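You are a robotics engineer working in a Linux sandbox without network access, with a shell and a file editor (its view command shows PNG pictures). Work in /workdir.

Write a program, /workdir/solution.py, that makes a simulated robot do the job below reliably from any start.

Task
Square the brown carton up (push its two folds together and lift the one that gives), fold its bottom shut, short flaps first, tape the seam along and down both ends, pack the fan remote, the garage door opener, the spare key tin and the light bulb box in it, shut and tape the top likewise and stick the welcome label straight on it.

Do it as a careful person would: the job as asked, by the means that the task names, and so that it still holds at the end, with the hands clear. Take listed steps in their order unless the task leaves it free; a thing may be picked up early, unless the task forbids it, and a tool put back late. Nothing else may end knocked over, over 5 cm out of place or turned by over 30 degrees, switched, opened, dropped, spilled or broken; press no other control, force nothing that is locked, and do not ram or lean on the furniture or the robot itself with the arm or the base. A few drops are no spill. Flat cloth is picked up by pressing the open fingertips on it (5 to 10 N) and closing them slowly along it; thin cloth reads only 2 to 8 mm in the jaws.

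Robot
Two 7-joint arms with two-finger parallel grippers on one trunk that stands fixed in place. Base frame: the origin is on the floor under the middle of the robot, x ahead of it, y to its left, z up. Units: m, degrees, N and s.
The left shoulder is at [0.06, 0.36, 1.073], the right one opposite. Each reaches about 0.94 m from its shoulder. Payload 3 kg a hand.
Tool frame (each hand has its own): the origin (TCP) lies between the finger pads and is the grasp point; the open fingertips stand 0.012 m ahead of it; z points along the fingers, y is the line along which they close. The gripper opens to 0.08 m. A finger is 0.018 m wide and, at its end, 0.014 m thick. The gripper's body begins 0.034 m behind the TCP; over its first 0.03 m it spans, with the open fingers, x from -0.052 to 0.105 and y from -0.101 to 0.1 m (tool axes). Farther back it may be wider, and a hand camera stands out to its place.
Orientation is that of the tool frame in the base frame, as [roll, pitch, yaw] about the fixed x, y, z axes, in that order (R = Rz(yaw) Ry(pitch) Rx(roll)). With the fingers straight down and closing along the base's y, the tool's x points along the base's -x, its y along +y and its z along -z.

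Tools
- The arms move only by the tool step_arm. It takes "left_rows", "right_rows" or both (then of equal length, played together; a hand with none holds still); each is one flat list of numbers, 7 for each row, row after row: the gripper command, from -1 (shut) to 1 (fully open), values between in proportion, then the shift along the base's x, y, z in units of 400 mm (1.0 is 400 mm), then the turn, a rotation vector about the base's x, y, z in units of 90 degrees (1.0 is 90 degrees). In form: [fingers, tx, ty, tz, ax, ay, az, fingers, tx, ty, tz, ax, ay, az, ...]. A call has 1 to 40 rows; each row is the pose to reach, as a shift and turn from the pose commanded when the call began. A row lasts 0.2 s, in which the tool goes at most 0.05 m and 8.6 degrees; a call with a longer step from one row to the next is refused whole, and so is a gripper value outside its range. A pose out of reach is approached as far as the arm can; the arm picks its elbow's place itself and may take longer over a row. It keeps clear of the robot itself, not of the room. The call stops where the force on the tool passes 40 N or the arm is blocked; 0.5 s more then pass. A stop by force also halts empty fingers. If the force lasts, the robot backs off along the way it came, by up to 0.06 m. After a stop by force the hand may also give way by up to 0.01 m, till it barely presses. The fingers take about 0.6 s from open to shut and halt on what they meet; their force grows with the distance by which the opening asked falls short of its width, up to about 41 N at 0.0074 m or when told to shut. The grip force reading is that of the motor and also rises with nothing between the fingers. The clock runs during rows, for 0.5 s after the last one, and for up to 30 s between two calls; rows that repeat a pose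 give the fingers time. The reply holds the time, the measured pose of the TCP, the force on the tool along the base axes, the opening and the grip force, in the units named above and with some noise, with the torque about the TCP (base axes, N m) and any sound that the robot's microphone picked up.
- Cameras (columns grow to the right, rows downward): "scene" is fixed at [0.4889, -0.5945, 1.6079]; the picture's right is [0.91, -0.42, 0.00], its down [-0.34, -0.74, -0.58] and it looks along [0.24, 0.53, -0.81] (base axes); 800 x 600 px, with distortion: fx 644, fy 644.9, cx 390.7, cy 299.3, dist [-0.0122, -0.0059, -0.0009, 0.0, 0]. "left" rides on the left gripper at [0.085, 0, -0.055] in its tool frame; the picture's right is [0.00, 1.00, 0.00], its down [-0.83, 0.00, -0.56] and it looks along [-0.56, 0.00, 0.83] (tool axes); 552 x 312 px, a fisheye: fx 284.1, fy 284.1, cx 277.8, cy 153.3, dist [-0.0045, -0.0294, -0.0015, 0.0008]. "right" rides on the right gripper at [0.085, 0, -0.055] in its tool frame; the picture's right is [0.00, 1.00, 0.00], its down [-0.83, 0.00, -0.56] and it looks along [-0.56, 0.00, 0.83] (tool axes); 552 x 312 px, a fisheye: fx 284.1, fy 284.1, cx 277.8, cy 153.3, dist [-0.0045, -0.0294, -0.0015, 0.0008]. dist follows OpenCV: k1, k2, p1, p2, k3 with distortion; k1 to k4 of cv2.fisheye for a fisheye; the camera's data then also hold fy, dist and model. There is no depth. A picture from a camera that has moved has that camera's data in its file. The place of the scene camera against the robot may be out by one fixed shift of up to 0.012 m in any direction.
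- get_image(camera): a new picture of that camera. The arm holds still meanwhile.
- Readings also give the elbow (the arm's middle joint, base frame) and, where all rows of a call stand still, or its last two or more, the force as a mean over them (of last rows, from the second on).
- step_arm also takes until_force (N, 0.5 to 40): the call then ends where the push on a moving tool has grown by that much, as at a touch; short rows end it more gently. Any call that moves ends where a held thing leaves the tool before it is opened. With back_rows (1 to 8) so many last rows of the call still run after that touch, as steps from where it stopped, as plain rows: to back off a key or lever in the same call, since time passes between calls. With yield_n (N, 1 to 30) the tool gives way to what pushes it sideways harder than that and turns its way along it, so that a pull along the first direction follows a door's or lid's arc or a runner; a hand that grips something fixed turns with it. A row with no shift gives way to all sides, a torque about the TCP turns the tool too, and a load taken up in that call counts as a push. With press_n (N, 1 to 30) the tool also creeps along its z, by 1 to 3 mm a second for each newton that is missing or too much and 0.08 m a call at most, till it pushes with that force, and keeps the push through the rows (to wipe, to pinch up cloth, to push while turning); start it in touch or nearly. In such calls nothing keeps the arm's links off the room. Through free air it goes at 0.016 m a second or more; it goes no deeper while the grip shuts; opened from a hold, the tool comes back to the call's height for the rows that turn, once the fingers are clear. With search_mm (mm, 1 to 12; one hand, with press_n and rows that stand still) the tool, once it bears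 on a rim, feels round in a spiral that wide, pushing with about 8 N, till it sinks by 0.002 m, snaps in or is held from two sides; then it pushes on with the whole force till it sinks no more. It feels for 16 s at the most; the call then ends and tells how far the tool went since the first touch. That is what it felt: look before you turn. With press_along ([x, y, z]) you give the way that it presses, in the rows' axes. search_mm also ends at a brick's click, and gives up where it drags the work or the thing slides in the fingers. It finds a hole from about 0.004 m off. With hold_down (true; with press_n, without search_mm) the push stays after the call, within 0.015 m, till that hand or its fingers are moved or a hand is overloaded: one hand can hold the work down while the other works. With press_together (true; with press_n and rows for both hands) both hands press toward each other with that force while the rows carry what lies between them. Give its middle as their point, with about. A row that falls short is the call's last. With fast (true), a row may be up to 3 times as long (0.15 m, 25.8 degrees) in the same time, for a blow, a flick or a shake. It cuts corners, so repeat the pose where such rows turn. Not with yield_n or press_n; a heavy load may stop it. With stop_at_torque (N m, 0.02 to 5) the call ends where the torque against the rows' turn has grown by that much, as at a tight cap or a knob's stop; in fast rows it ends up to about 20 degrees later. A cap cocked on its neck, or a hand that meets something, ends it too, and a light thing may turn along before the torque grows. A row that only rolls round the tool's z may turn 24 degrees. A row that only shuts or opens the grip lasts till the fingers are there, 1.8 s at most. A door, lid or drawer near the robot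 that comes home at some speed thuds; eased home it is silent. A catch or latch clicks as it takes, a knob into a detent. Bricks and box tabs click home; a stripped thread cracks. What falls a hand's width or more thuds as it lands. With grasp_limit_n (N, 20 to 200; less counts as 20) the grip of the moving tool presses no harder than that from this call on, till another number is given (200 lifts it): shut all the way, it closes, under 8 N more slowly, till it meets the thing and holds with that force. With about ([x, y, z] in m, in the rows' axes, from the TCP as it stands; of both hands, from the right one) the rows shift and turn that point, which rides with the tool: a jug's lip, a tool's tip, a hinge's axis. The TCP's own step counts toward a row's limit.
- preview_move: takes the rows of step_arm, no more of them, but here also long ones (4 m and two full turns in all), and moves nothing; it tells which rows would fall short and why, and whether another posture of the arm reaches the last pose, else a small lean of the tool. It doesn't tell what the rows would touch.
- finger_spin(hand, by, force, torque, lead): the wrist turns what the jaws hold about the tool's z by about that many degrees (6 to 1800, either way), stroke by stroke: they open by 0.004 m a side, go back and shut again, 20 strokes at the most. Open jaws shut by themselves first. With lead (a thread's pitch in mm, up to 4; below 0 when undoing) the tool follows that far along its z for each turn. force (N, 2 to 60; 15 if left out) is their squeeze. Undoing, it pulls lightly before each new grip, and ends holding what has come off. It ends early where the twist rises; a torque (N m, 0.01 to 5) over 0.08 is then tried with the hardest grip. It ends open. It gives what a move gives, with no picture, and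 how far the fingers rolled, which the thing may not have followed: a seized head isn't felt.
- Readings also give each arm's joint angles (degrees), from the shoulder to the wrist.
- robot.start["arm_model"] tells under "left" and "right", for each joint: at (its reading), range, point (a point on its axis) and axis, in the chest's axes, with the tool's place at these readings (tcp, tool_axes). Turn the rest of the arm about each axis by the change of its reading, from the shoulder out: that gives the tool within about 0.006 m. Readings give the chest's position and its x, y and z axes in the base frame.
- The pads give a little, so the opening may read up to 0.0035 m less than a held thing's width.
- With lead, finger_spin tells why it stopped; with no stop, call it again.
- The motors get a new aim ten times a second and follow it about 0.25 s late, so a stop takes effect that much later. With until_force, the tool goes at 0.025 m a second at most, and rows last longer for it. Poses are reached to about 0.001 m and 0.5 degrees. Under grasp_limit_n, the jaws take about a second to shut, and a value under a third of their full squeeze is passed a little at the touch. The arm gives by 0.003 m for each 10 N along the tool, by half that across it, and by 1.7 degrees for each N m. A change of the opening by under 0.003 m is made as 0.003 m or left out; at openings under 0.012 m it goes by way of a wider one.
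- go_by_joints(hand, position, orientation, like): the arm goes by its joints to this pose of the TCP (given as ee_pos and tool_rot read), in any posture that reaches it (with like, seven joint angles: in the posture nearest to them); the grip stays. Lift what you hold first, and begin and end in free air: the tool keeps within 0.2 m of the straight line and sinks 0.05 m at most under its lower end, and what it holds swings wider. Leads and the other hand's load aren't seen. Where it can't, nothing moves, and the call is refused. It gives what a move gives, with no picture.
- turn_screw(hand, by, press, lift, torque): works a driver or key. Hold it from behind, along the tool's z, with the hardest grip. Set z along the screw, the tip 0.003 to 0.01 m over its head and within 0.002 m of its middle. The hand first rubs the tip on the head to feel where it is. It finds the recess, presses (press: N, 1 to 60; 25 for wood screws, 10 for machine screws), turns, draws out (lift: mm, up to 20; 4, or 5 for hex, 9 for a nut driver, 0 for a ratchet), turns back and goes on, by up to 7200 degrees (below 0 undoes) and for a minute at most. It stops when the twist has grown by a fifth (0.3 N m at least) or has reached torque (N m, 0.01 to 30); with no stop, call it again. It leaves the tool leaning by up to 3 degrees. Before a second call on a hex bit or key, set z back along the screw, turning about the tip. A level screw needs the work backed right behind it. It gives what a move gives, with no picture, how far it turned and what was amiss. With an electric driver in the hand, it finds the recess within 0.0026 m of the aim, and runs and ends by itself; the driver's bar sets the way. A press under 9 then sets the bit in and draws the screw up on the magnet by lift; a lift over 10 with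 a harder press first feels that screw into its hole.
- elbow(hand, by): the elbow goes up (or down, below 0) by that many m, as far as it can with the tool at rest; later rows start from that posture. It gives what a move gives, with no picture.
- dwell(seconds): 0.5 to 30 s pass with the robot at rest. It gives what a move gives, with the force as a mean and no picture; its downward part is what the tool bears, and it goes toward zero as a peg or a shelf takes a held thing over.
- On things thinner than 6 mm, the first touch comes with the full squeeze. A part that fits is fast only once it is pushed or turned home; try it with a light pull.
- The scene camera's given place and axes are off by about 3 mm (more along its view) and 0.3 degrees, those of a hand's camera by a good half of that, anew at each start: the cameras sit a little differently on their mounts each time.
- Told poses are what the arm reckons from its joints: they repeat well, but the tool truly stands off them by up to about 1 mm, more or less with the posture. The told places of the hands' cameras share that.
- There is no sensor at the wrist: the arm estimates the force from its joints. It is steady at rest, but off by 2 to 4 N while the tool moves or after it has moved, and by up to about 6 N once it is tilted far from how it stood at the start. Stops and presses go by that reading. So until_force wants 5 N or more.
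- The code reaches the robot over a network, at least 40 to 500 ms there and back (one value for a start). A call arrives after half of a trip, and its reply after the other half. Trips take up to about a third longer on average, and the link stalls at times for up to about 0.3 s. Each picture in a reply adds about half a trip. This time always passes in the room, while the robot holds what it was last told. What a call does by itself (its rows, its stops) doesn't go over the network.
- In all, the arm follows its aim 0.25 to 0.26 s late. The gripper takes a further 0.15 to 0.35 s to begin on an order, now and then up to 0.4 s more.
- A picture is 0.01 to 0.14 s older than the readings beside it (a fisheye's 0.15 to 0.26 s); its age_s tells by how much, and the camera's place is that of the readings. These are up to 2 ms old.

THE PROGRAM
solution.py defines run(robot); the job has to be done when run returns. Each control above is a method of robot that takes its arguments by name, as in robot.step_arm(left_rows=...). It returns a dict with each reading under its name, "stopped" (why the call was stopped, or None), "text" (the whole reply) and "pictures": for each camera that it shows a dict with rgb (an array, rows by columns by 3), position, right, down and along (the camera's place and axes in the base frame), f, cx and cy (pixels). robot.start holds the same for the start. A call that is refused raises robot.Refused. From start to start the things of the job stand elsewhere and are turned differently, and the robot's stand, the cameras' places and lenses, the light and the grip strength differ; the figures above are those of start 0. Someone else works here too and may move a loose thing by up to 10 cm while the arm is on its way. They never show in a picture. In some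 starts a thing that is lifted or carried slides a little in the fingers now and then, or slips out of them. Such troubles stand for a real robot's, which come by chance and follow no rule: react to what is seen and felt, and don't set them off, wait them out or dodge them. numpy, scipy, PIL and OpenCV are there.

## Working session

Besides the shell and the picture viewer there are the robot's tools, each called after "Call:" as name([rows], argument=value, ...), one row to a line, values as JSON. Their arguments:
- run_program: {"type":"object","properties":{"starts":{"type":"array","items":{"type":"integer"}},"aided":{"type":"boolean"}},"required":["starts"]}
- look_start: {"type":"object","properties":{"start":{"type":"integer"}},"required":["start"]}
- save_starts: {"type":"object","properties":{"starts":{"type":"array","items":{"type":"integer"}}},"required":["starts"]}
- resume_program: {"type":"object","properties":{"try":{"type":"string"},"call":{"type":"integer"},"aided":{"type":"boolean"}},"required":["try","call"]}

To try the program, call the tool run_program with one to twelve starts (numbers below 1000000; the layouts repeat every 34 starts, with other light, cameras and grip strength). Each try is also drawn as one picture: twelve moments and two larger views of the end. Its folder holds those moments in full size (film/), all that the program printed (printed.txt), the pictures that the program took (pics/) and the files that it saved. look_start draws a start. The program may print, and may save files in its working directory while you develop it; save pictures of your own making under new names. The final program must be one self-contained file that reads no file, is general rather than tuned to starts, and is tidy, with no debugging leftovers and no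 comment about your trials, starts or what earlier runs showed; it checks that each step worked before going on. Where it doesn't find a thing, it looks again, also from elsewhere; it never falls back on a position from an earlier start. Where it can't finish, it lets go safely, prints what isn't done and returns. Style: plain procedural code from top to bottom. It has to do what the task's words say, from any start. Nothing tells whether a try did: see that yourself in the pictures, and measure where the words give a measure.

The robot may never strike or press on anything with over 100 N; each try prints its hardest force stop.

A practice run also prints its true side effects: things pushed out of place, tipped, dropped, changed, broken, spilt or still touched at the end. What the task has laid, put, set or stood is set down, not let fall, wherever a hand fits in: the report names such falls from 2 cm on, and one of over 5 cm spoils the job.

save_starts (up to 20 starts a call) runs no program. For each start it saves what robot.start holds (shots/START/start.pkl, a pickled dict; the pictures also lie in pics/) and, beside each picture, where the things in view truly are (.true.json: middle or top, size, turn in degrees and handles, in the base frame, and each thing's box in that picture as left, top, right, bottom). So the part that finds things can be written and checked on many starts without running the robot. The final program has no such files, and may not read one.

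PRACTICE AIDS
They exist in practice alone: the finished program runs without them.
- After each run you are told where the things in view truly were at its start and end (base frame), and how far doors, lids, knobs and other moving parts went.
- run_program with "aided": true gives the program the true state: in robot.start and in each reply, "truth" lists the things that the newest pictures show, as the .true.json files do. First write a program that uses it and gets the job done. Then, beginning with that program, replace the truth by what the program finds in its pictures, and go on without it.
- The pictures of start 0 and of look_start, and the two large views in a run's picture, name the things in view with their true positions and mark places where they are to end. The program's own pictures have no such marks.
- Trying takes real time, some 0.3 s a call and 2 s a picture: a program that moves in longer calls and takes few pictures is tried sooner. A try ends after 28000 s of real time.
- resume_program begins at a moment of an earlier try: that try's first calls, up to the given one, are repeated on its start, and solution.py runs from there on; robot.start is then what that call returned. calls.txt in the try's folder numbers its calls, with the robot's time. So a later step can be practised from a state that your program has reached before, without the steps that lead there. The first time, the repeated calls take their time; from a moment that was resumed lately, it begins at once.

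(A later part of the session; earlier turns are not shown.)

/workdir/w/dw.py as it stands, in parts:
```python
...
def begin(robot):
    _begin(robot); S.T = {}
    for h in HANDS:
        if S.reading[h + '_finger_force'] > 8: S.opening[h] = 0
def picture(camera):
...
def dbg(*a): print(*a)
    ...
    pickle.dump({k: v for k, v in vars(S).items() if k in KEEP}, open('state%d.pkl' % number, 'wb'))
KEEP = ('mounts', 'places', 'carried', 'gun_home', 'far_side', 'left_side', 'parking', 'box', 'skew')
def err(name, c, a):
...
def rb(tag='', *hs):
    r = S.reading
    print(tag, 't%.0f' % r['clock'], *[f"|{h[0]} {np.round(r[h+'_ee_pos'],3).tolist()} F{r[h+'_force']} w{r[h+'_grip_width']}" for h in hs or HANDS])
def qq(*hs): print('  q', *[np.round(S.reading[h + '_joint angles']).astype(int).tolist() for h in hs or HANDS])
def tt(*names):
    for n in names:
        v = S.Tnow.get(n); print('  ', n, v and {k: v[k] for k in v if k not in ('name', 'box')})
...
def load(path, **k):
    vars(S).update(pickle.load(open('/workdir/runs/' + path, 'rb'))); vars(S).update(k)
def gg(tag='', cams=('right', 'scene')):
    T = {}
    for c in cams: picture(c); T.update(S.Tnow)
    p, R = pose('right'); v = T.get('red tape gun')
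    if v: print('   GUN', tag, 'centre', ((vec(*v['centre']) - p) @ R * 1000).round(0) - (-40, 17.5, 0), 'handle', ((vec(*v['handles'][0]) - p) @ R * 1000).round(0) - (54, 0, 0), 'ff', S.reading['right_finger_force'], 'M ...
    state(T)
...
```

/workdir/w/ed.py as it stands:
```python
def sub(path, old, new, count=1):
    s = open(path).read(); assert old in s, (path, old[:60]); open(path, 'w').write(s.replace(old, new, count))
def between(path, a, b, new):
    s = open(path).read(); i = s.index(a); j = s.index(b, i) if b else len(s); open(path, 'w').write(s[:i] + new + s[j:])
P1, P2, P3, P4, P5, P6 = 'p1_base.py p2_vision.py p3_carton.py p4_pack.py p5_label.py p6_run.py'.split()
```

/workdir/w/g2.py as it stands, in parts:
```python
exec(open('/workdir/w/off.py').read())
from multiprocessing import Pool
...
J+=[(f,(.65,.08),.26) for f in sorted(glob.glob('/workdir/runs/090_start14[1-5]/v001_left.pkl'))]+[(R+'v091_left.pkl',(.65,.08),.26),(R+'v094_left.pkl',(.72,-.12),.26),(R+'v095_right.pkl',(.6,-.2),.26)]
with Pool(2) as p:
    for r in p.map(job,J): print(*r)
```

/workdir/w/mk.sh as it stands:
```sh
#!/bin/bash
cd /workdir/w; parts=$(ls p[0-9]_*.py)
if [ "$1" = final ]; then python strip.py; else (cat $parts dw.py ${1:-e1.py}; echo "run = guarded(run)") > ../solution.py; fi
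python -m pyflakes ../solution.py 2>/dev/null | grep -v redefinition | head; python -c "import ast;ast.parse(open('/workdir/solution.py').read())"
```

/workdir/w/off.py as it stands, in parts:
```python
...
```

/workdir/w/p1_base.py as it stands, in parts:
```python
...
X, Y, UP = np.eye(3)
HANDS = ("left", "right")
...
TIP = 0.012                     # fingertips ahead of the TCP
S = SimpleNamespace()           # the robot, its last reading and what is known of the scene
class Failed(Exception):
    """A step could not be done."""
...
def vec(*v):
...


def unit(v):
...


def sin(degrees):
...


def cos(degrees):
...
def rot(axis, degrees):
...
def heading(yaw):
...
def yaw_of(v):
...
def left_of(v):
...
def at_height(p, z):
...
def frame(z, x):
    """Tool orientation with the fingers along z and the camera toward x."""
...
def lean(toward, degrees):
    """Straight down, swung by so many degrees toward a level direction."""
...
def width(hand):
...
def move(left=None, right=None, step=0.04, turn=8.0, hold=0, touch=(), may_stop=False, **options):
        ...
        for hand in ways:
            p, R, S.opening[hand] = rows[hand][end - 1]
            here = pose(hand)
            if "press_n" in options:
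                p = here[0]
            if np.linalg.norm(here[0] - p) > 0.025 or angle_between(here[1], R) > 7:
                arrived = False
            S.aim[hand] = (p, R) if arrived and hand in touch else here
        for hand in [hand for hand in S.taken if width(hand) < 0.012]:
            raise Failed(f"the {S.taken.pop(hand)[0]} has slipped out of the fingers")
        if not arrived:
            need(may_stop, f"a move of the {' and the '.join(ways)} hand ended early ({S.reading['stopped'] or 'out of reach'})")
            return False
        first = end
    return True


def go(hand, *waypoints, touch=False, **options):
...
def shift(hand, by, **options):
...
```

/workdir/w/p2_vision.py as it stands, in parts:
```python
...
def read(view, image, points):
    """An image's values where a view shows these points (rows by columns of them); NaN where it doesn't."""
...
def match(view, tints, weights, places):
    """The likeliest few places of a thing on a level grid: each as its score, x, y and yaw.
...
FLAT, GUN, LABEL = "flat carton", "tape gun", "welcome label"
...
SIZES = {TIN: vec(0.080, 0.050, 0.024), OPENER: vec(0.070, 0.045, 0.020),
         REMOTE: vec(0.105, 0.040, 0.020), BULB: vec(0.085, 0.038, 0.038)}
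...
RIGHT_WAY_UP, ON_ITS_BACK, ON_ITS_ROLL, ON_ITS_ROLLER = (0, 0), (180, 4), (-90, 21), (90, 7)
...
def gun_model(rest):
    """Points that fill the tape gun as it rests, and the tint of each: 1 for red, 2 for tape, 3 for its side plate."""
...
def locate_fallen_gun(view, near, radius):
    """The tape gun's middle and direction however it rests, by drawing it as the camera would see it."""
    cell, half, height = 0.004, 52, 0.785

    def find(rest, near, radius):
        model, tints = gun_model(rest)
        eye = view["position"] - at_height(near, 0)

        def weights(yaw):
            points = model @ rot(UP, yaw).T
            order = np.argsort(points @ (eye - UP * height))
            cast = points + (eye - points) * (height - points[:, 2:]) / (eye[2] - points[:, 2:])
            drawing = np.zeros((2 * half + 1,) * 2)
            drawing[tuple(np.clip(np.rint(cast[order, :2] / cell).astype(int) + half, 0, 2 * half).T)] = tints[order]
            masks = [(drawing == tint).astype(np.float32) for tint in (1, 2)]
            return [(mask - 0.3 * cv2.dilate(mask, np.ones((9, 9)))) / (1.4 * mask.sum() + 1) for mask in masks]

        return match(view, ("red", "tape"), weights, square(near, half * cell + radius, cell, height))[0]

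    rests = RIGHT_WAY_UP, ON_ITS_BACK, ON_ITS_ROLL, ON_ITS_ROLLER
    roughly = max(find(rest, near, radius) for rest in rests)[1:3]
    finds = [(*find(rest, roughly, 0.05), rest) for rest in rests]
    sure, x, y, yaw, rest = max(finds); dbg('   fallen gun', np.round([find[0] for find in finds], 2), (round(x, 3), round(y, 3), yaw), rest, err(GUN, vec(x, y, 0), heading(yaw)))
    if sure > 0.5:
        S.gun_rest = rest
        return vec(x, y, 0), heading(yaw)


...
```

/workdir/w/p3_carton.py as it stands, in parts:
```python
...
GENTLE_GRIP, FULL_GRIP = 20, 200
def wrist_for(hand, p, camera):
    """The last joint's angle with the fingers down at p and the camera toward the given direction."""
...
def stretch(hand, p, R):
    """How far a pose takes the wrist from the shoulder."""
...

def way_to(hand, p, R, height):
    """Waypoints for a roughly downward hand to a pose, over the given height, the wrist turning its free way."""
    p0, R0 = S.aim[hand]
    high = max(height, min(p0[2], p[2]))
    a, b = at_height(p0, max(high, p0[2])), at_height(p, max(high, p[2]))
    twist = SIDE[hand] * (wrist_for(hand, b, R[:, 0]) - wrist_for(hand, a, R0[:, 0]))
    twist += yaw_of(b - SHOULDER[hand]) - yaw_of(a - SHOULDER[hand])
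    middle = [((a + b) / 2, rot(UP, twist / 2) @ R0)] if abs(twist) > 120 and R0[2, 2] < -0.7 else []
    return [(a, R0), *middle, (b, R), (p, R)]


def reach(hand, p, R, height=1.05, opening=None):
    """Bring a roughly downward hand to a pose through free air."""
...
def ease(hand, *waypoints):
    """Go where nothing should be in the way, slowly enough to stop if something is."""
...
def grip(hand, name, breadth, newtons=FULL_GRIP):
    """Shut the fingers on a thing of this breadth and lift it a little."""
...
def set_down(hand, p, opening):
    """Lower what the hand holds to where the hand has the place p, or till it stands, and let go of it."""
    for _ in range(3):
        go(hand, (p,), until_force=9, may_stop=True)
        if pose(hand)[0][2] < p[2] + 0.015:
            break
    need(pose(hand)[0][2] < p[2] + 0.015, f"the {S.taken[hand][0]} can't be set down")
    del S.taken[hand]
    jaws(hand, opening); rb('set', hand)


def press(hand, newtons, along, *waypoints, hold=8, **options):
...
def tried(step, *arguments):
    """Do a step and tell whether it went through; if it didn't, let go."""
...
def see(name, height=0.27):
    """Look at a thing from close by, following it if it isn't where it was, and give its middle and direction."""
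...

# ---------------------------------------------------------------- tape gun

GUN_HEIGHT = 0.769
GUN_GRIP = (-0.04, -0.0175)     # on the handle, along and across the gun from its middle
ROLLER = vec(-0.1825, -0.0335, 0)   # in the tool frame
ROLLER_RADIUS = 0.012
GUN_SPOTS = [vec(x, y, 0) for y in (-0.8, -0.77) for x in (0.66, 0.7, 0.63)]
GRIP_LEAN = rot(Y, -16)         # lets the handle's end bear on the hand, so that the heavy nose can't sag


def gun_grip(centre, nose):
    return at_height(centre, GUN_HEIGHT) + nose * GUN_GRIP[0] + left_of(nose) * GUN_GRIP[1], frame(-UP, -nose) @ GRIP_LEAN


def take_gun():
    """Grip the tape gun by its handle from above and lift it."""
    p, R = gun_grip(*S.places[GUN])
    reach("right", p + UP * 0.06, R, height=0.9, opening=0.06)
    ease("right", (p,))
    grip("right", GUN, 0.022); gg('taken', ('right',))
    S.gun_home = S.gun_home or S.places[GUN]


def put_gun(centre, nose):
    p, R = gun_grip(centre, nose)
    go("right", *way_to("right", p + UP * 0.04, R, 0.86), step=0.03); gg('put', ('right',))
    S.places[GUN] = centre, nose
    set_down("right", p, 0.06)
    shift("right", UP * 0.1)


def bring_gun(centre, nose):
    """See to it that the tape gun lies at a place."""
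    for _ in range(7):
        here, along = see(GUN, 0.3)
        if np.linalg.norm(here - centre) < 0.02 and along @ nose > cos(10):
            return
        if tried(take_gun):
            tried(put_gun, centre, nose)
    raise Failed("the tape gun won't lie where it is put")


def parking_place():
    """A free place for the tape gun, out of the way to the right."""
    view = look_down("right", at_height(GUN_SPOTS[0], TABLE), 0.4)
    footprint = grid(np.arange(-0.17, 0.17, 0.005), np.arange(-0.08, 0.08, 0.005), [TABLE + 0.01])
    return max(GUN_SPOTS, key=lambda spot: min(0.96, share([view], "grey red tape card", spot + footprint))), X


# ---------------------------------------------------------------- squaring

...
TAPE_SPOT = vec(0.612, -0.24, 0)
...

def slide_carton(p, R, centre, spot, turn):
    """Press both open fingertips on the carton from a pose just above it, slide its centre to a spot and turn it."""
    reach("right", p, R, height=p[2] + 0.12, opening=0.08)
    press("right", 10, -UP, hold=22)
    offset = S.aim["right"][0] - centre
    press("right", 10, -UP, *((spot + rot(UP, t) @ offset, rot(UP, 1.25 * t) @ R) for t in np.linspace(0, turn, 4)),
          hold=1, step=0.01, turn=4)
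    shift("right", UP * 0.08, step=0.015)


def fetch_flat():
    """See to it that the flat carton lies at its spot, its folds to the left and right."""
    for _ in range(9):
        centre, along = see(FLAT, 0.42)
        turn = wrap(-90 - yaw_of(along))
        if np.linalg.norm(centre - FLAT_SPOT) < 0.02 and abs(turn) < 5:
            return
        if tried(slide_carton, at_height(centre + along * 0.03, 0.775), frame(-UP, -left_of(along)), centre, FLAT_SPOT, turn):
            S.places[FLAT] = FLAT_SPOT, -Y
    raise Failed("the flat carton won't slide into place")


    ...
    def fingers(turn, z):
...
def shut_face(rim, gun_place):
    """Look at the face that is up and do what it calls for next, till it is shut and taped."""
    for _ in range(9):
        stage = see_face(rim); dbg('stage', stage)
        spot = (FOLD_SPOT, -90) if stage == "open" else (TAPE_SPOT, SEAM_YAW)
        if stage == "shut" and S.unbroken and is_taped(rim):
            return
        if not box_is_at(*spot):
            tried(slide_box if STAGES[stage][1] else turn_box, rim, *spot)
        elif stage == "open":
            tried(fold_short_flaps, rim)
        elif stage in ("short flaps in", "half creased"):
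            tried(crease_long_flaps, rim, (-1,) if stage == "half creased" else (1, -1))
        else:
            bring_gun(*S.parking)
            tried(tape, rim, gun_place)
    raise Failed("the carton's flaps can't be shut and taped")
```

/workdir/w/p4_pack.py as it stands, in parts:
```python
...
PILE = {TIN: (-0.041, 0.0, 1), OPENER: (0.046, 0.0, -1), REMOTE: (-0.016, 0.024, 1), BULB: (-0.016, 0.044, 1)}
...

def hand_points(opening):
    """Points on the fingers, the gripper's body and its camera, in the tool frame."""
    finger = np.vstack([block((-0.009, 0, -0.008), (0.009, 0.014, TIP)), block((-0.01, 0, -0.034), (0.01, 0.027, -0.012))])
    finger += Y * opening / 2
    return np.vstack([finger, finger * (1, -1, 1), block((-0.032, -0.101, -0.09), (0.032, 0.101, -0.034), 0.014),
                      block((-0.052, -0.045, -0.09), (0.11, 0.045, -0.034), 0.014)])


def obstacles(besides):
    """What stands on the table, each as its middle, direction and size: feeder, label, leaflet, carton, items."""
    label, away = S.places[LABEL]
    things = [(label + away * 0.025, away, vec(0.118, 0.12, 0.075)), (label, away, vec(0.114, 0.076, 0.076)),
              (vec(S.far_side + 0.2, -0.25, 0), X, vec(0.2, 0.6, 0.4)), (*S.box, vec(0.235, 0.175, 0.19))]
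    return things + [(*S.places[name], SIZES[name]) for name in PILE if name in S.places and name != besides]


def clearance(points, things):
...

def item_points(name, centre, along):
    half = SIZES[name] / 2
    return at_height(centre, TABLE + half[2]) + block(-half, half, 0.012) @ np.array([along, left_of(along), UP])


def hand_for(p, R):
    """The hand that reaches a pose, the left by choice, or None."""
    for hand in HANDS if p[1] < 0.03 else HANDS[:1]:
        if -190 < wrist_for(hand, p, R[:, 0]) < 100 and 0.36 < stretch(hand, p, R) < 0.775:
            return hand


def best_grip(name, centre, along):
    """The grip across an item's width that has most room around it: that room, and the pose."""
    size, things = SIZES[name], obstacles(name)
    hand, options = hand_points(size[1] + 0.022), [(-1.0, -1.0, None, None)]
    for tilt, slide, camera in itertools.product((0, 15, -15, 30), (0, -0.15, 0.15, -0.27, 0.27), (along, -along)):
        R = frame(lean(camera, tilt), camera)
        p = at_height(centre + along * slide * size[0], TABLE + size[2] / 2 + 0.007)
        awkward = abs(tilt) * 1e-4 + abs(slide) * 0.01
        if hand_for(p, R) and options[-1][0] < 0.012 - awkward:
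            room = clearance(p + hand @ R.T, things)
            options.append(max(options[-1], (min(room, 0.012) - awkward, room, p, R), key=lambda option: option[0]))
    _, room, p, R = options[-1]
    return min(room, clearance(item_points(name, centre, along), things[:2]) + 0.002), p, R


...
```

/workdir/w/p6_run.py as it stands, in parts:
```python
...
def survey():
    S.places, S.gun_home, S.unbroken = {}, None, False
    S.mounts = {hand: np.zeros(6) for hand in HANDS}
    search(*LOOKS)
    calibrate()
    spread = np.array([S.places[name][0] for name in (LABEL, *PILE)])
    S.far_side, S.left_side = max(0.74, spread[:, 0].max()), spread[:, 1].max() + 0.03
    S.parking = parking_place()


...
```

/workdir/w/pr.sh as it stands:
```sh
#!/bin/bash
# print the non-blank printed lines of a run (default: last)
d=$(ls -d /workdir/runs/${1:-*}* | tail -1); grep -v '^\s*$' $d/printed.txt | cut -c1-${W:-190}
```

```bash
cd /workdir/w; cat > /tmp/e.py <<'EOF'
exec(open('/workdir/w/ed.py').read())
sub(P2, "    if sure > 0.5:\n        S.gun_rest", "    if sure > 0.43:\n        S.gun_rest")
sub(P1, '''        for hand in [hand for hand in S.taken if width(hand) < 0.012]:
''', '''        for hand in [hand for hand in S.taken if width(hand) < 0.012 or "left the tool" in (S.reading["stopped"] or "")]:
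''')
sub(P3, '''    for _ in range(3):
        go(hand, (p,), until_force=9, may_stop=True)
''', '''    for newtons in (9, 14, 20):
        go(hand, (p,), until_force=newtons, may_stop=True)
''')
# room around things moves before the gun
s = open(P4).read(); i, j = s.index('def hand_points'), s.index('def item_points')
room = s[i:j]; open(P4, 'w').write(s[:i] + s[j:])
sub(P3, '# ---------------------------------------------------------------- tape gun', '# ---------------------------------------------------------------- room to move\n\n' + room.replace('for name in PILE if', 'for name in SIZES if') + '''def slide(p, R, centre, spot, turn, opening=0.08):
    """Press the right fingertips on a thing from a pose just above it, slide its centre to a spot and turn it."""
    reach("right", p, R, height=1.07, opening=opening)
    press("right", 10, -UP, hold=22)
    offset = S.aim["right"][0] - centre
    press("right", 10, -UP, *((spot + rot(UP, t) @ offset, rot(UP, 1.25 * t) @ R) for t in np.linspace(0, turn, 4)),
          hold=1, step=0.01, turn=4)
    shift("right", UP * 0.08, step=0.015)


# ---------------------------------------------------------------- tape gun''')
between(P3, 'def slide_carton(', 'def fetch_flat', '')
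s = open(P3).read().replace('slide_carton', 'slide'); open(P3, 'w').write(s)
sub(P3, '''def way_to(''', '''def can_reach(hand, p, R):
    return -190 < wrist_for(hand, p, R[:, 0]) < 100 and 0.36 < stretch(hand, p, R) < 0.775


def way_to(''')
between(P4, '''    for hand in HANDS if p[1] < 0.03''', '''

def best_grip''', '''    return next((hand for hand in (HANDS if p[1] < 0.03 else HANDS[:1]) if can_reach(hand, p, R)), None)
''')
sub(P3, "GUN_GRIP = (-0.04, -0.0175)     # on the handle, along and across the gun from its middle\n",
 "GUN_GRIPS = {RIGHT_WAY_UP: (-0.04, -0.0175), ON_ITS_BACK: (-0.065, 0.0175)}     # along and across it from its middle\n")
sub(P3, "GRIP_LEAN = rot", "TURNING_PLACE = vec(0.66, -0.64, 0), heading(60)\nGRIP_LEAN = rot")
between(P3, 'def gun_grip(', 'def parking_place', '''def gun_grip(centre, nose):
    along, across = GUN_GRIPS[S.gun_rest]
    return at_height(centre, GUN_HEIGHT) + nose * along + left_of(nose) * across, frame(-UP, -nose) @ GRIP_LEAN


def gun_room(centre, nose):
    """The room around the hand that grips the gun where it lies; less than none if it can't get there."""
    p, R = gun_grip(centre, nose)
    if can_reach("right", p, R):
        return clearance(p + hand_points(0.06) @ R.T, obstacles(GUN))
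    return -0.05 - 0.1 * np.linalg.norm(centre - TURNING_PLACE[0]) + 0.01 * nose[0]


def take_gun():
    """Grip the tape gun by its handle from above and lift it."""
    p, R = gun_grip(*S.places[GUN])
    reach("right", p + UP * 0.06, R, height=1.07, opening=0.06)
    ease("right", (p,))
    grip("right", GUN, 0.022); gg('taken', ('right',))
    S.gun_home = S.gun_home or S.places[GUN]


def put_gun(centre, nose):
    p, R = gun_grip(centre, nose)
    height = 0.86 if S.aim["right"][0][1] < S.box[0][1] - (0.18 if S.aim["right"][1][0, 0] < -0.8 else 0.32) else 1.08
    go("right", *way_to("right", p + UP * 0.04, R, height), step=0.03); gg('put', ('right',))
    S.places[GUN] = centre, nose
    set_down("right", p, 0.06)
    shift("right", UP * 0.1)


def drag_gun():
    """Press on the gun's roll and drag it to where it can be gripped; if it stands on edge, pull it over sideways."""
    (centre, nose), things, flat = S.places[GUN], obstacles(GUN), S.gun_rest in GUN_GRIPS
    body = gun_model(S.gun_rest)[0][::61] @ rot(UP, yaw_of(nose)).T
    top, opening = at_height(centre + nose * 0.038, 0.797 if flat else 0.852), 0.05 * flat
    hand, shares = hand_points(opening), (0.25, 0.5, 0.75, 1)

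    def room_on_the_way(points, by, turn):
        return clearance(np.vstack([centre + by * k + points @ rot(UP, turn * k).T for k in shares]), things)

    if flat:
        drags = [(heading(yaw) * distance, turn) for distance in (0.04, 0.08, 0.14) for yaw in range(0, 360, 30) for turn in (0, -50, 50)]
        drags.sort(key=lambda drag: 0.03 * np.linalg.norm(drag[0]) + 1e-4 * abs(drag[1])
                   - min(0.03, gun_room(centre + drag[0], rot(UP, drag[1]) @ nose)))
    else:
        drags = [(left_of(nose) * sin(S.gun_rest[0]) * way, 0) for way in (0.11, -0.11)]
        drags += [(unit(TURNING_PLACE[0] - centre) * 0.11, 0)]
    tight = min(0.008, clearance(centre + body, things) - 0.002)
    for by, turn in drags:
        if (centre + by)[0] > min(centre[0], 0.6) and (centre + by)[1] > min(centre[1], -0.8) and room_on_the_way(body, by, turn) > tight:
            for tilt, yaw in itertools.product((0, 25, 45), sorted(range(0, 360, 30), key=lambda yaw: heading(yaw) @ nose)):
                R = frame(lean(heading(yaw), tilt), heading(yaw))
                p = top - R[:, 2] * TIP
                if (all(can_reach("right", p + by * k, rot(UP, 1.25 * turn * k) @ R) for k in (0, *shares))
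                        and min(clearance(p + hand @ R.T, things), room_on_the_way(p - centre + hand @ R.T, by, turn)) > 0.005):
                    S.places[GUN] = centre + by, nose; dbg('DRAG', by, turn, tilt, yaw)
                    return slide(p + UP * 0.015, R, centre, centre + by, turn, opening)
    raise Failed("the tape gun can't be got at")


def turn_gun_over():
    """Lift the gun by the end of its handle, spin it half round and draw it down on the table, pivoting in the fingers."""
    centre, nose = S.places[GUN]
    end = at_height(centre - nose * 0.132 + left_of(nose) * 0.0175, 0.763)

    def at(ahead, up, tilt, spin):
        return end + nose * ahead + UP * up, frame(lean(nose, tilt), nose) @ rot(UP, -spin)

    reach("right", *at(0, 0.06, 40, 0), height=0.9, opening=0.06)
    ease("right", at(0, 0, 40, 0))
    grip("right", GUN, 0.022, GENTLE_GRIP); qq('right')
    go("right", at(0.08, 0.32, 65, 0), at(0.08, 0.32, 65, 90), at(0.08, 0.32, 65, 180), at(0.22, 0.3, 65, 180), step=0.02); qq('right'); gg('spun', ('scene',))
    go("right", at(0.09, 0.12, 30, 180), at(0, 0.02, 0, 180), step=0.01, turn=3); rb('down', 'right'); gg('down', ('scene',))
    set_down("right", end + UP * 0.006, 0.06)
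    shift("right", UP * 0.1)


def bring_gun(*place):
    """See to it that the tape gun lies right way up at a place, given as its middle and direction."""
    for _ in range(12):
        here, along = see(GUN, 0.3)
        centre, nose = TURNING_PLACE if S.gun_rest == ON_ITS_BACK else place
        if S.gun_rest in GUN_GRIPS and np.linalg.norm(here - centre) < 0.02 and along @ nose > cos(10):
            if S.gun_rest == RIGHT_WAY_UP:
                return
            tried(turn_gun_over)
        elif S.gun_rest not in GUN_GRIPS or gun_room(here, along) < 0.005:
            tried(drag_gun)
        elif tried(take_gun):
            tried(put_gun, centre, nose)
    raise Failed("the tape gun won't lie where it is put")


''')
sub(P3, '''            tried(tape, rim, gun_place)
''', '''            if not tried(tape, rim, gun_place):
                bring_gun(*gun_place)
''')
sub(P6, "    S.places, S.gun_home, S.unbroken = {}, None, False\n", "    S.places, S.gun_home, S.unbroken = {}, None, False\n    S.box = 0 * X, X                    # out of the way till it is opened\n")
sub('dw.py', "KEEP = ('mounts',", "KEEP = ('unbroken', 'gun_rest', 'mounts',")
EOF
python /tmp/e.py
cat > e1.py <<'EOF'
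def run(robot):
    begin(robot); load('090_start142/state3.pkl', box=(TAPE_SPOT, heading(9)), unbroken=True, gun_rest=RIGHT_WAY_UP)
    S.places[GUN] = S.parking
    bring_gun(*S.parking); picture('scene'); tt('red tape gun')
EOF
./mk.sh
```

```text
(no output)
```

Call:
resume_program(try="090_start142", call=175, aided=true)

```text
start 142: the program ran to its end; ended at 646 s after 85 calls; force stops 0; side effects: none; picture: runs/091_start142/film.png
truly, at the start (base frame, m): brown carton middle [0.59, -0.216, 0.742], turned -84.0 degrees; fan remote middle [0.555, -0.053, 0.75], turned -10.0 degrees; brown carton inside top [0.546, -0.22, 0.823], turned -84.0 degrees; garage door opener middle [0.497, 0.113, 0.75], turned -137.0 degrees; spare key tin middle [0.69, -0.038, 0.752], turned -167.0 degrees; light bulb box middle [0.624, 0.054, 0.759], turned 173.0 degrees; welcome label middle [0.726, 0.107, 0.815], turned -94.0 degrees; label feeder middle [0.752, 0.105, 0.777], turned -94.0 degrees; brown carton back wall middle [0.607, -0.375, 0.751], turned to 178.0 degrees (shut 90.0, open 0.0); globe bulb middle [0.53, 0.388, 0.772], turned -90.0 degrees; brown carton back bottom flap middle [0.516, -0.384, 0.751], turned to 0.0 degrees (shut 90.0, open 0.0); brown carton back top flap middle [0.698, -0.365, 0.751], turned to 0.0 degrees (shut 90.0, open 0.0); brown carton front bottom flap middle [0.5, -0.225, 0.742], turned to 0.0 degrees (shut 90.0, open 0.0); finial nut middle [0.53, 0.432, 0.774], turned -90.0 degrees; brown carton left wall middle [0.587, -0.186, 0.748], turned to 2.0 degrees (shut 90.0, open 0.0); brown carton left bottom flap middle [0.5, -0.195, 0.748], turned to 0.0 degrees (shut 90.0, open 0.0)
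truly, at the end (base frame, m): brown carton middle [0.624, -0.314, 0.871], turned 8.0 degrees; fan remote middle [0.555, -0.053, 0.75], turned -10.0 degrees; brown carton inside top [0.613, -0.233, 0.916], turned 8.0 degrees; garage door opener middle [0.497, 0.113, 0.75], turned -137.0 degrees; spare key tin middle [0.69, -0.038, 0.752], turned -167.0 degrees; light bulb box middle [0.624, 0.054, 0.759], turned 173.0 degrees; welcome label middle [0.726, 0.107, 0.815], turned -94.0 degrees; brown carton left bottom flap middle [0.541, -0.243, 0.918], turned to 90.8 degrees (shut 90.0, open 0.0); brown carton left wall middle [0.501, -0.249, 0.871], turned to 90.6 degrees (shut 90.0, open 0.0); brown carton front bottom flap middle [0.618, -0.274, 0.922], turned to 90.3 degrees (shut 90.0, open 0.0); brown carton back bottom flap middle [0.605, -0.192, 0.922], turned to 90.3 degrees (shut 90.0, open 0.0); brown carton back wall middle [0.599, -0.152, 0.871], turned to 89.4 degrees (shut 90.0, open 0.0); brown carton right bottom flap middle [0.682, -0.223, 0.918], turned to 90.6 degrees (shut 90.0, open 0.0); brown carton left top flap middle [0.501, -0.249, 0.784], turned to 0.0 degrees (shut 90.0, open 0.0); brown carton right wall middle [0.722, -0.217, 0.871], turned to 90.6 degrees (shut 90.0, open 0.0); brown carton back top flap middle [0.599, -0.153, 0.78], turned to 1.8 degrees (shut 90.0, open 0.0)
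truly, parts that move: brown carton back wall turns from 90 (shut) to 0 (open) degrees: 178 at the start, 45.3 to 178 on the way, 89.4 at the end; brown carton back bottom flap turns from 90 (shut) to 0 (open) degrees: 0 at the start, 0 to 90.3 on the way, 90.3 at the end; brown carton back top flap turns from 90 (shut) to 0 (open) degrees: 0 at the start, -0.2 to 4.1 on the way, 1.8 at the end; brown carton front bottom flap turns from 90 (shut) to 0 (open) degrees: 0 at the start, -0.2 to 90.4 on the way, 90.3 at the end; brown carton left wall turns from 90 (shut) to 0 (open) degrees: 2 at the start, 2 to 134.7 on the way, 90.6 at the end; brown carton left bottom flap turns from 90 (shut) to 0 (open) degrees: 0 at the start, 0 to 150.7 on the way, 90.8 at the end; brown carton left top flap turns from 90 (shut) to 0 (open) degrees: 0 at the start, 0 to 0 on the way, 0 at the end; brown carton front top flap turns from 90 (shut) to 0 (open) degrees: 0 at the start, -2 to 1.6 on the way, 0.6 at the end
0.56), np.float64(-0.216), 0) (-90, 21) 
FAILED Failed("the tape gun can't be made out") ['run:1759', 'bring_gun:961', 'see:808']
 t645 |l [0.42, 0.3, 1.12] F[0.8, -0.4, 0.9] w0.0799 |r [0.504, -0.259, 1.013] F[-1.9, 1.7, -0.1] w0.0799
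  q [22, -35, -11, 144, -7, 71, 16] [12, -5, 0, 131, 0, 66, 0]
```

```bash
cd /workdir/w; ./pr.sh | cut -c1-170 | head -70
```

```text
  pic 1 right
   locate tape gun sure 0.00 [ 0.704 -0.66 ] -108.0 err [ -70. -120.] 40.0
   fallen gun [0.09 0.15 0.18 0.16] (np.float64(0.68), np.float64(-0.612), 234) (-90, 21) err [-94. -72.] 22.0
  pic 2 right
   locate tape gun sure 0.00 [ 0.704 -0.66 ] -108.0 err [ -70. -120.] 40.0
   fallen gun [0.18 0.16 0.14 0.08] (np.float64(0.748), np.float64(-0.66), 120) (0, 0) err [ -26. -120.] 88.0
  pic 3 right
   locate tape gun sure 0.00 [ 0.52 -0.94] -6.0 err [-254. -400.] -38.0
   fallen gun [0.07 0.08 0.11 0.03] (np.float64(0.52), np.float64(-0.96), 132) (-90, 21) err [-254. -420.] -80.0
  pic 4 left
   locate tape gun sure 0.07 [ 0.6803 -0.0613] 88.0 err [-93.7 478.7] 56.0
   fallen gun [0.1  0.16 0.13 0.14] (np.float64(0.49), np.float64(0.124), 222) (180, 4) err [-284.  664.] 10.0
  pic 5 right
   locate tape gun sure 0.18 [ 0.7725 -0.5327] -165.8 
   fallen gun [0.27 0.6  0.37 0.28] (np.float64(0.776), np.float64(-0.536), 210) (180, 4) 
  pic 6 right
   locate tape gun sure 0.14 [ 0.7739 -0.5322] -165.4 err [-0.1  7.8] -17.4
   fallen gun [0.28 0.52 0.36 0.31] (np.float64(0.776), np.float64(-0.536), 210) (180, 4) err [2. 4.] -2.0
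DRAG [-0.1212 -0.07    0.    ] 50 0 150
  pic 7 right
   locate tape gun sure 0.23 [ 0.6837 -0.6082] -86.5 err [35.7 -1.2] 1.5
   fallen gun [0.28 0.61 0.3  0.29] (np.float64(0.655), np.float64(-0.606), 276) (180, 4) err [6.8 1. ] 4.0
grip t488 |r [0.664, -0.54, 0.769] F[-1.8, 1.6, 0.3] w0.022
  pic 8 right
   GUN taken centre [-24.  -34.5  20. ] handle [-26.   0.  -1.] ff 38.7 M [0.29, -0.11, 0.12]  bbf=90.3 fbf=90.3 ftf=0.6 lbf=90.8 ltf=0 lw=90.6 rbf=90.6
  pic 9 right
   GUN put centre [-24.  -34.5  20. ] handle [-27.  -0.   0.] ff 39.4 M [-0.48, 0.06, 0.0]  fbf=90.3 ftf=0.6
set t503 |r [0.612, -0.687, 0.769] F[-0.5, 3.5, 2.1] w0.0598
  pic 10 right
   locate tape gun sure 0.23 [ 0.5738 -0.7843] -120.6 err [ -86.2 -147.3] -0.6
   fallen gun [0.24 0.55 0.21 0.32] (np.float64(0.66), np.float64(-0.64), 60) (180, 4) err [ 0. -3.] 0.0
grip t521 |r [0.579, -0.745, 0.764] F[-1.8, 2.4, 3.1] w0.022
  q [-40, 48, -7, 92, 50, 64, 43]
  q [-45, 24, 15, 100, 63, 74, -120]
  pic 11 scene
   GUN spun centre [164.    0.5  65. ] handle [-18.  -0.  32.] ff 19.3 M [-0.27, 0.11, -0.15]  fbf=90.3 ftf=0.6 lbf=90.8 rbf=90.6 rw=90.6
down t543 |r [0.579, -0.745, 0.784] F[-1.1, 2.8, -1.1] w0.022
  pic 12 scene
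   GUN down centre [176.   -0.5  16. ] handle [-12.   0.  17.] ff 20.7 M [-0.09, -0.27, 0.08]  ftf=0.6
   STOP stopped in row 1 (right hand): the force on the tool changed by as much as was asked; the commanded pose now lies on the row's line, as far along as t
set t546 |r [0.578, -0.746, 0.775] F[0.1, 1.1, 2.9] w0.0598
  pic 13 right
   locate tape gun sure 0.25 [ 0.5879 -0.692 ] 61.6 err [ 89.9 164. ] 1.6
   fallen gun [0.2  0.29 0.27 0.25] (np.float64(0.512), np.float64(-0.828), 240) (180, 4) err [14. 28.] -0.0
  pic 14 right
   locate tape gun sure 0.26 [ 0.5797 -0.7017] 61.7 err [ 81.7 154.3] 1.7
   fallen gun [0.16 0.3  0.2  0.27] (np.float64(0.616), np.float64(-0.704), 66) (180, 4) err [118. 152.] 6.0
  pic 15 right
   locate tape gun sure 0.24 [ 0.5903 -0.6844] 61.8 
   fallen gun [0.22 0.25 0.24 0.28] (np.float64(0.6), np.float64(-0.72), 60) (90, 7) 
  pic 16 left
   locate tape gun sure 0.04 [ 0.7078 -0.0164] 179.8 
   fallen gun [0.09 0.14 0.13 0.14] (np.float64(0.494), np.float64(0.12), 216) (180, 4) 
  pic 17 right
   locate tape gun sure 0.33 [ 0.5806 -0.6939] 62.7 
   fallen gun [0.26 0.22 0.3  0.34] (np.float64(0.536), np.float64(-0.2), 18) (90, 7) 
  pic 18 left
   locate tape gun sure 0.04 [0.7713 0.0358] 12.2 
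   fallen gun [0.1  0.12 0.13 0.1 ] (np.float64(0.584), np.float64(0.006), 168) (-90, 21) 
  pic 19 left
   locate tape gun sure 0.03 [ 0.7111 -0.0263] -179.9 
   fallen gun [0.2  0.2  0.28 0.3 ] (np.float64(0.568), np.float64(-0.32), 354) (90, 7) 
  pic 20 right
   locate tape gun sure 0.05 [ 0.6821 -0.0227] -145.3 
   fallen gun [0.19 0.15 0.44 0.4 ] (np.float64(0.552), np.float64(-0.236), 6) (-90, 21) 
  pic 21 right
   locate tape gun sure 0.00 [ 0.412 -0.376] -6.0 
   fallen gun [0.23 0.19 0.4  0.34] (np.float64(0.652), np.float64(-0.24), 186) (-90, 21) 
  pic 22 right
   locate tape gun sure 0.00 [ 0.412 -0.376] -6.0 
```

```bash
cd /workdir/w; cat > /tmp/e.py <<'EOF'
exec(open('/workdir/w/ed.py').read())
between(P2, '''            masks = [(drawing == tint)''', '''
        return match(view, ("red", "tape")''', '''            masks = [(drawing == tint).astype(np.float32) for tint in (1, 2)]
            return [(mask - 0.25 * cv2.dilate(mask, np.ones((9, 9)))) * weight / (mask.sum() + 1) for mask, weight in zip(masks, (0.9, 0.45))]
''')
between(P3, '''    reach("right", *at(0, 0.06, 40, 0)''', '''    set_down("right", end''', '''    reach("right", *at(0, 0.06, 20, 0), height=0.9, opening=0.06)
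    ease("right", at(0, 0, 20, 0))
    grip("right", GUN, 0.022, GENTLE_GRIP); qq('right')
    go("right", at(0.08, 0.19, 20, 0), *(at(0.24, 0.32, 20, spin) for spin in (0, 90, 180)), at(0.24, 0.28, 50, 180), step=0.015); qq('right'); gg('spun', ('scene',))
    go("right", at(0.22, 0.262, 55, 180), at(0.14, 0.25, 55, 180), at(0.07, 0.22, 55, 180), at(0.02, 0.15, 40, 180),
       at(0, 0.02, 0, 180), step=0.008, turn=3); rb('down', 'right'); gg('down', ('scene',))
''')
sub(P2, "(round(x, 3), round(y, 3), yaw)", "'%.3f %.3f %d' % (x, y, yaw)")
EOF
python /tmp/e.py; sed -i "s#^with Pool#F='/workdir/runs/091_start142/'; J=J[:10]+[(F+f'v0{k}_right.pkl',(.6,-.7),.26) for k in (13,14,15,17)]+[(F+f'v0{k}_right.pkl',(.6,-.25),.2) for k in (20,21)]\nwith Pool#" g2.py; python g2.py; python pv.py 3 520 ../runs/091_start142/v011_scene.pkl ../runs/091_start142/v012_scene.pkl ../runs/091_start142/v013_right.pkl; grep -n "t521\|^2[0-9][0-9] 5[01]" ../runs/091_start142/calls.txt | head -12 | cut -d: -f2 | tr '\n' ';'
```

```text
090_start142/v088_right.pkl [0.26 0.64 0.34 0.3 ] 0.772 -0.538 210 (180, 4)  1.6s
090_start142/v089_right.pkl [0.16 0.17 0.39 0.34] 0.676 -0.594 228 (-90, 21)  1.7s
090_start142/v090_right.pkl [0.03 0.03 0.08 0.03] 0.408 -0.686 204 (-90, 21)  1.6s
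090_start142/v092_right.pkl [0.31 0.65 0.49 0.37] 0.768 -0.538 210 (180, 4)  1.6s
090_start142/v096_right.pkl [0.23 0.61 0.34 0.39] 0.772 -0.538 210 (180, 4)  1.5s
090_start142/v098_right.pkl [0.28 0.57 0.36 0.39] 0.772 -0.542 210 (180, 4)  1.5s
078_start53/v030_right.pkl [0.12 0.14 0.15 0.09] 0.836 -0.440 228 (-90, 21)  1.7s
078_start53/v036_right.pkl [0.26 0.33 0.61 0.31] 0.808 -0.432 246 (-90, 21)  1.6s
090_start142/v010_right.pkl [0.71 0.38 0.44 0.42] 0.656 -0.552 18 (0, 0)  1.6s
090_start142/v002_right.pkl [0.74 0.43 0.53 0.52] 0.656 -0.548 18 (0, 0)  1.6s
091_start142/v013_right.pkl [0.29 0.68 0.38 0.34] 0.500 -0.852 240 (180, 4)  1.9s
091_start142/v014_right.pkl [0.22 0.39 0.42 0.32] 0.512 -0.860 240 (-90, 21)  1.5s
091_start142/v015_right.pkl [0.3  0.67 0.35 0.33] 0.500 -0.852 240 (180, 4)  1.5s
091_start142/v017_right.pkl [0.35 0.72 0.38 0.34] 0.500 -0.848 240 (180, 4)  1.6s
091_start142/v020_right.pkl [0.15 0.13 0.3  0.28] 0.552 -0.250 12 (-90, 21)  2.0s
091_start142/v021_right.pkl [0.19 0.18 0.29 0.24] 0.648 -0.242 186 (-90, 21)  2.1s
203 501.4 s step_arm;204 502.7 s step_arm;205 504.1 s step_arm;206 508.2 s step_arm;207 508.4 s get_image;208 514.6 s step_arm;209 517.7 s step_arm;
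```

View /workdir/w/t.png

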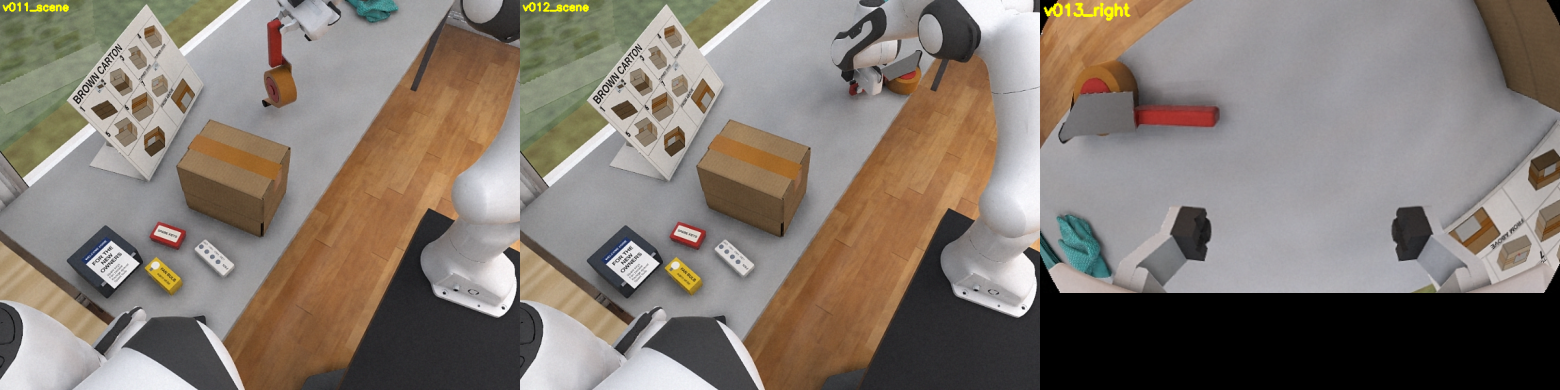

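```bash
cd /workdir/w; sed -i 's/    if sure > 0.43:/    if sure > 0.5:/' p2_vision.py; sed -i 's/S.places\[GUN\] = S.parking/S.places[GUN] = TURNING_PLACE/' e1.py; ./mk.sh
```

```text
(no output)
```

Call:
resume_program(try="091_start142", call=205, aided=true)

```text
start 142: the program ran to its end; ended at 609 s after 44 calls; force stops 0; side effects: none; picture: runs/092_start142/film.png
truly, at the start (base frame, m): brown carton middle [0.59, -0.216, 0.742], turned -84.0 degrees; fan remote middle [0.555, -0.053, 0.75], turned -10.0 degrees; brown carton inside top [0.546, -0.22, 0.823], turned -84.0 degrees; garage door opener middle [0.497, 0.113, 0.75], turned -137.0 degrees; spare key tin middle [0.69, -0.038, 0.752], turned -167.0 degrees; light bulb box middle [0.624, 0.054, 0.759], turned 173.0 degrees; welcome label middle [0.726, 0.107, 0.815], turned -94.0 degrees; label feeder middle [0.752, 0.105, 0.777], turned -94.0 degrees; brown carton back wall middle [0.607, -0.375, 0.751], turned to 178.0 degrees (shut 90.0, open 0.0); globe bulb middle [0.53, 0.388, 0.772], turned -90.0 degrees; brown carton back bottom flap middle [0.516, -0.384, 0.751], turned to 0.0 degrees (shut 90.0, open 0.0); brown carton back top flap middle [0.698, -0.365, 0.751], turned to 0.0 degrees (shut 90.0, open 0.0); brown carton front bottom flap middle [0.5, -0.225, 0.742], turned to 0.0 degrees (shut 90.0, open 0.0); finial nut middle [0.53, 0.432, 0.774], turned -90.0 degrees; brown carton left wall middle [0.587, -0.186, 0.748], turned to 2.0 degrees (shut 90.0, open 0.0); brown carton left bottom flap middle [0.5, -0.195, 0.748], turned to 0.0 degrees (shut 90.0, open 0.0)
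truly, at the end (base frame, m): brown carton middle [0.624, -0.314, 0.871], turned 8.0 degrees; fan remote middle [0.555, -0.053, 0.75], turned -10.0 degrees; brown carton inside top [0.613, -0.233, 0.916], turned 8.0 degrees; garage door opener middle [0.497, 0.113, 0.75], turned -137.0 degrees; spare key tin middle [0.69, -0.038, 0.752], turned -167.0 degrees; light bulb box middle [0.624, 0.054, 0.759], turned 173.0 degrees; welcome label middle [0.726, 0.107, 0.815], turned -94.0 degrees; red tape gun middle [0.658, -0.799, 0.769], turned 0.0 degrees
truly, parts that move: brown carton back wall turns from 90 (shut) to 0 (open) degrees: 178 at the start, 89.4 to 178 on the way, 89.4 at the end; brown carton back bottom flap turns from 90 (shut) to 0 (open) degrees: 0 at the start, 0 to 90.3 on the way, 90.3 at the end; brown carton back top flap turns from 90 (shut) to 0 (open) degrees: 0 at the start, 0 to 1.8 on the way, 1.8 at the end; brown carton front bottom flap turns from 90 (shut) to 0 (open) degrees: 0 at the start, 0 to 90.3 on the way, 90.3 at the end; brown carton left wall turns from 90 (shut) to 0 (open) degrees: 2 at the start, 2 to 90.6 on the way, 90.6 at the end; brown carton left bottom flap turns from 90 (shut) to 0 (open) degrees: 0 at the start, 0 to 90.8 on the way, 90.8 at the end; brown carton right bottom flap turns from 90 (shut) to 0 (open) degrees: 90.6 at the start, 90.6 to 90.6 on the way, 90.6 at the end; brown carton right wall turns from 90 (shut) to 0 (open) degrees: 90.6 at the start, 90.6 to 90.6 on the way, 90.6 at the end
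9] F[-0.4, 0.0, 1.7] w0.0598
  pic 11 right
   locate tape gun sure 1.00 [ 0.6603 -0.798 ] 0.5 err [2.3 1. ] 0.5
  pic 12 scene
   red tape gun {'centre': [0.658, -0.799, 0.769], 'size': [0.307, 0.125, 0.058], 'yaw': 0.0, 'tilt': 0, 'foot_top_z': [0.74, 0.798], 'handles': [[0.565, -0.817, 0.769]]}
```

```bash
cd /workdir/w; ./pr.sh | grep -v "pic " | cut -c1-170 | head -40
```

```text
   locate tape gun sure 0.20 [ 0.5817 -0.5538] 23.0 err [-27.3  26.2] -0.0
   fallen gun [0.24 0.65 0.26 0.29] 0.608 -0.580 24 (180, 4) err [-1. -0.] 1.0
   locate tape gun sure 0.24 [ 0.5851 -0.5528] 21.8 err [-23.9  27.2] -1.2
   fallen gun [0.25 0.65 0.27 0.36] 0.608 -0.580 24 (180, 4) err [-1. -0.] 1.0
grip t522 |r [0.541, -0.591, 0.769] F[-0.3, 1.1, 2.1] w0.022
   GUN taken centre [-24.  -33.5  19. ] handle [-27.   0.   0.] ff 38.7 M [-0.36, 0.28, 0.19]  bbf=90.3 btf=1.8 fbf=90.3 ftf=0.6 ltf=0 lw=90.6 rw=90.6
   GUN put centre [-24.  -35.5  20. ] handle [-27.  -0.   1.] ff 38.4 M [-0.65, 0.2, 0.0]  fbf=90.3 ftf=0.6
set t530 |r [0.612, -0.687, 0.769] F[-0.4, 1.9, 2.0] w0.0598
   locate tape gun sure 0.23 [ 0.5732 -0.7833] -121.0 err [ -86.8 -146.3] -1.0
   fallen gun [0.25 0.62 0.26 0.37] 0.660 -0.636 60 (180, 4) err [0. 1.] 0.0
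grip t549 |r [0.579, -0.741, 0.763] F[-1.2, 2.0, 2.9] w0.022
  q [-26, 44, -16, 99, 42, 50, 52]
  q [-33, 22, 7, 101, 53, 66, -113]
   GUN spun centre [112.   -0.5 115. ] handle [-36.   1.  39.] ff 22.2 M [-0.38, 0.12, 0.02]  bbf=90.3 fbf=90.3 ftf=0.6 lbf=90.8 lw=90.6 rbf=90.6 rtf=-0 rw=90.6
down t576 |r [0.58, -0.741, 0.784] F[0.1, 0.8, 0.3] w0.022
   GUN down centre [-100.     0.5    4. ] handle [-100.   -0.   -1.] ff 21.6 M [-0.09, -0.29, 0.09]  ftf=0.6
set t579 |r [0.579, -0.742, 0.768] F[-0.5, 3.0, 1.5] w0.0601
   locate tape gun sure 0.98 [ 0.6359 -0.612 ] 60.1 err [1.9 1. ] 0.1
grip t595 |r [0.63, -0.655, 0.768] F[-0.5, 2.4, 2.0] w0.022
   GUN taken centre [3.  0.5 9. ] handle [ -2.   0. -15.] ff 39.2 M [-0.35, 0.04, 0.06]  fbf=90.3 ftf=0.6 lbf=90.8 ltf=0 lw=90.6
   GUN put centre [ 4.   0.5 10. ] handle [ -1.   1. -15.] ff 39.6 M [-0.01, 0.07, 0.08] 
set t604 |r [0.62, -0.817, 0.769] F[-0.4, 0.0, 1.7] w0.0598
   locate tape gun sure 1.00 [ 0.6603 -0.798 ] 0.5 err [2.3 1. ] 0.5
   red tape gun {'centre': [0.658, -0.799, 0.769], 'size': [0.307, 0.125, 0.058], 'yaw': 0.0, 'tilt': 0, 'foot_top_z': [0.74, 0.798], 'handles': [[0.565, -0.817, 0.769]]}
```

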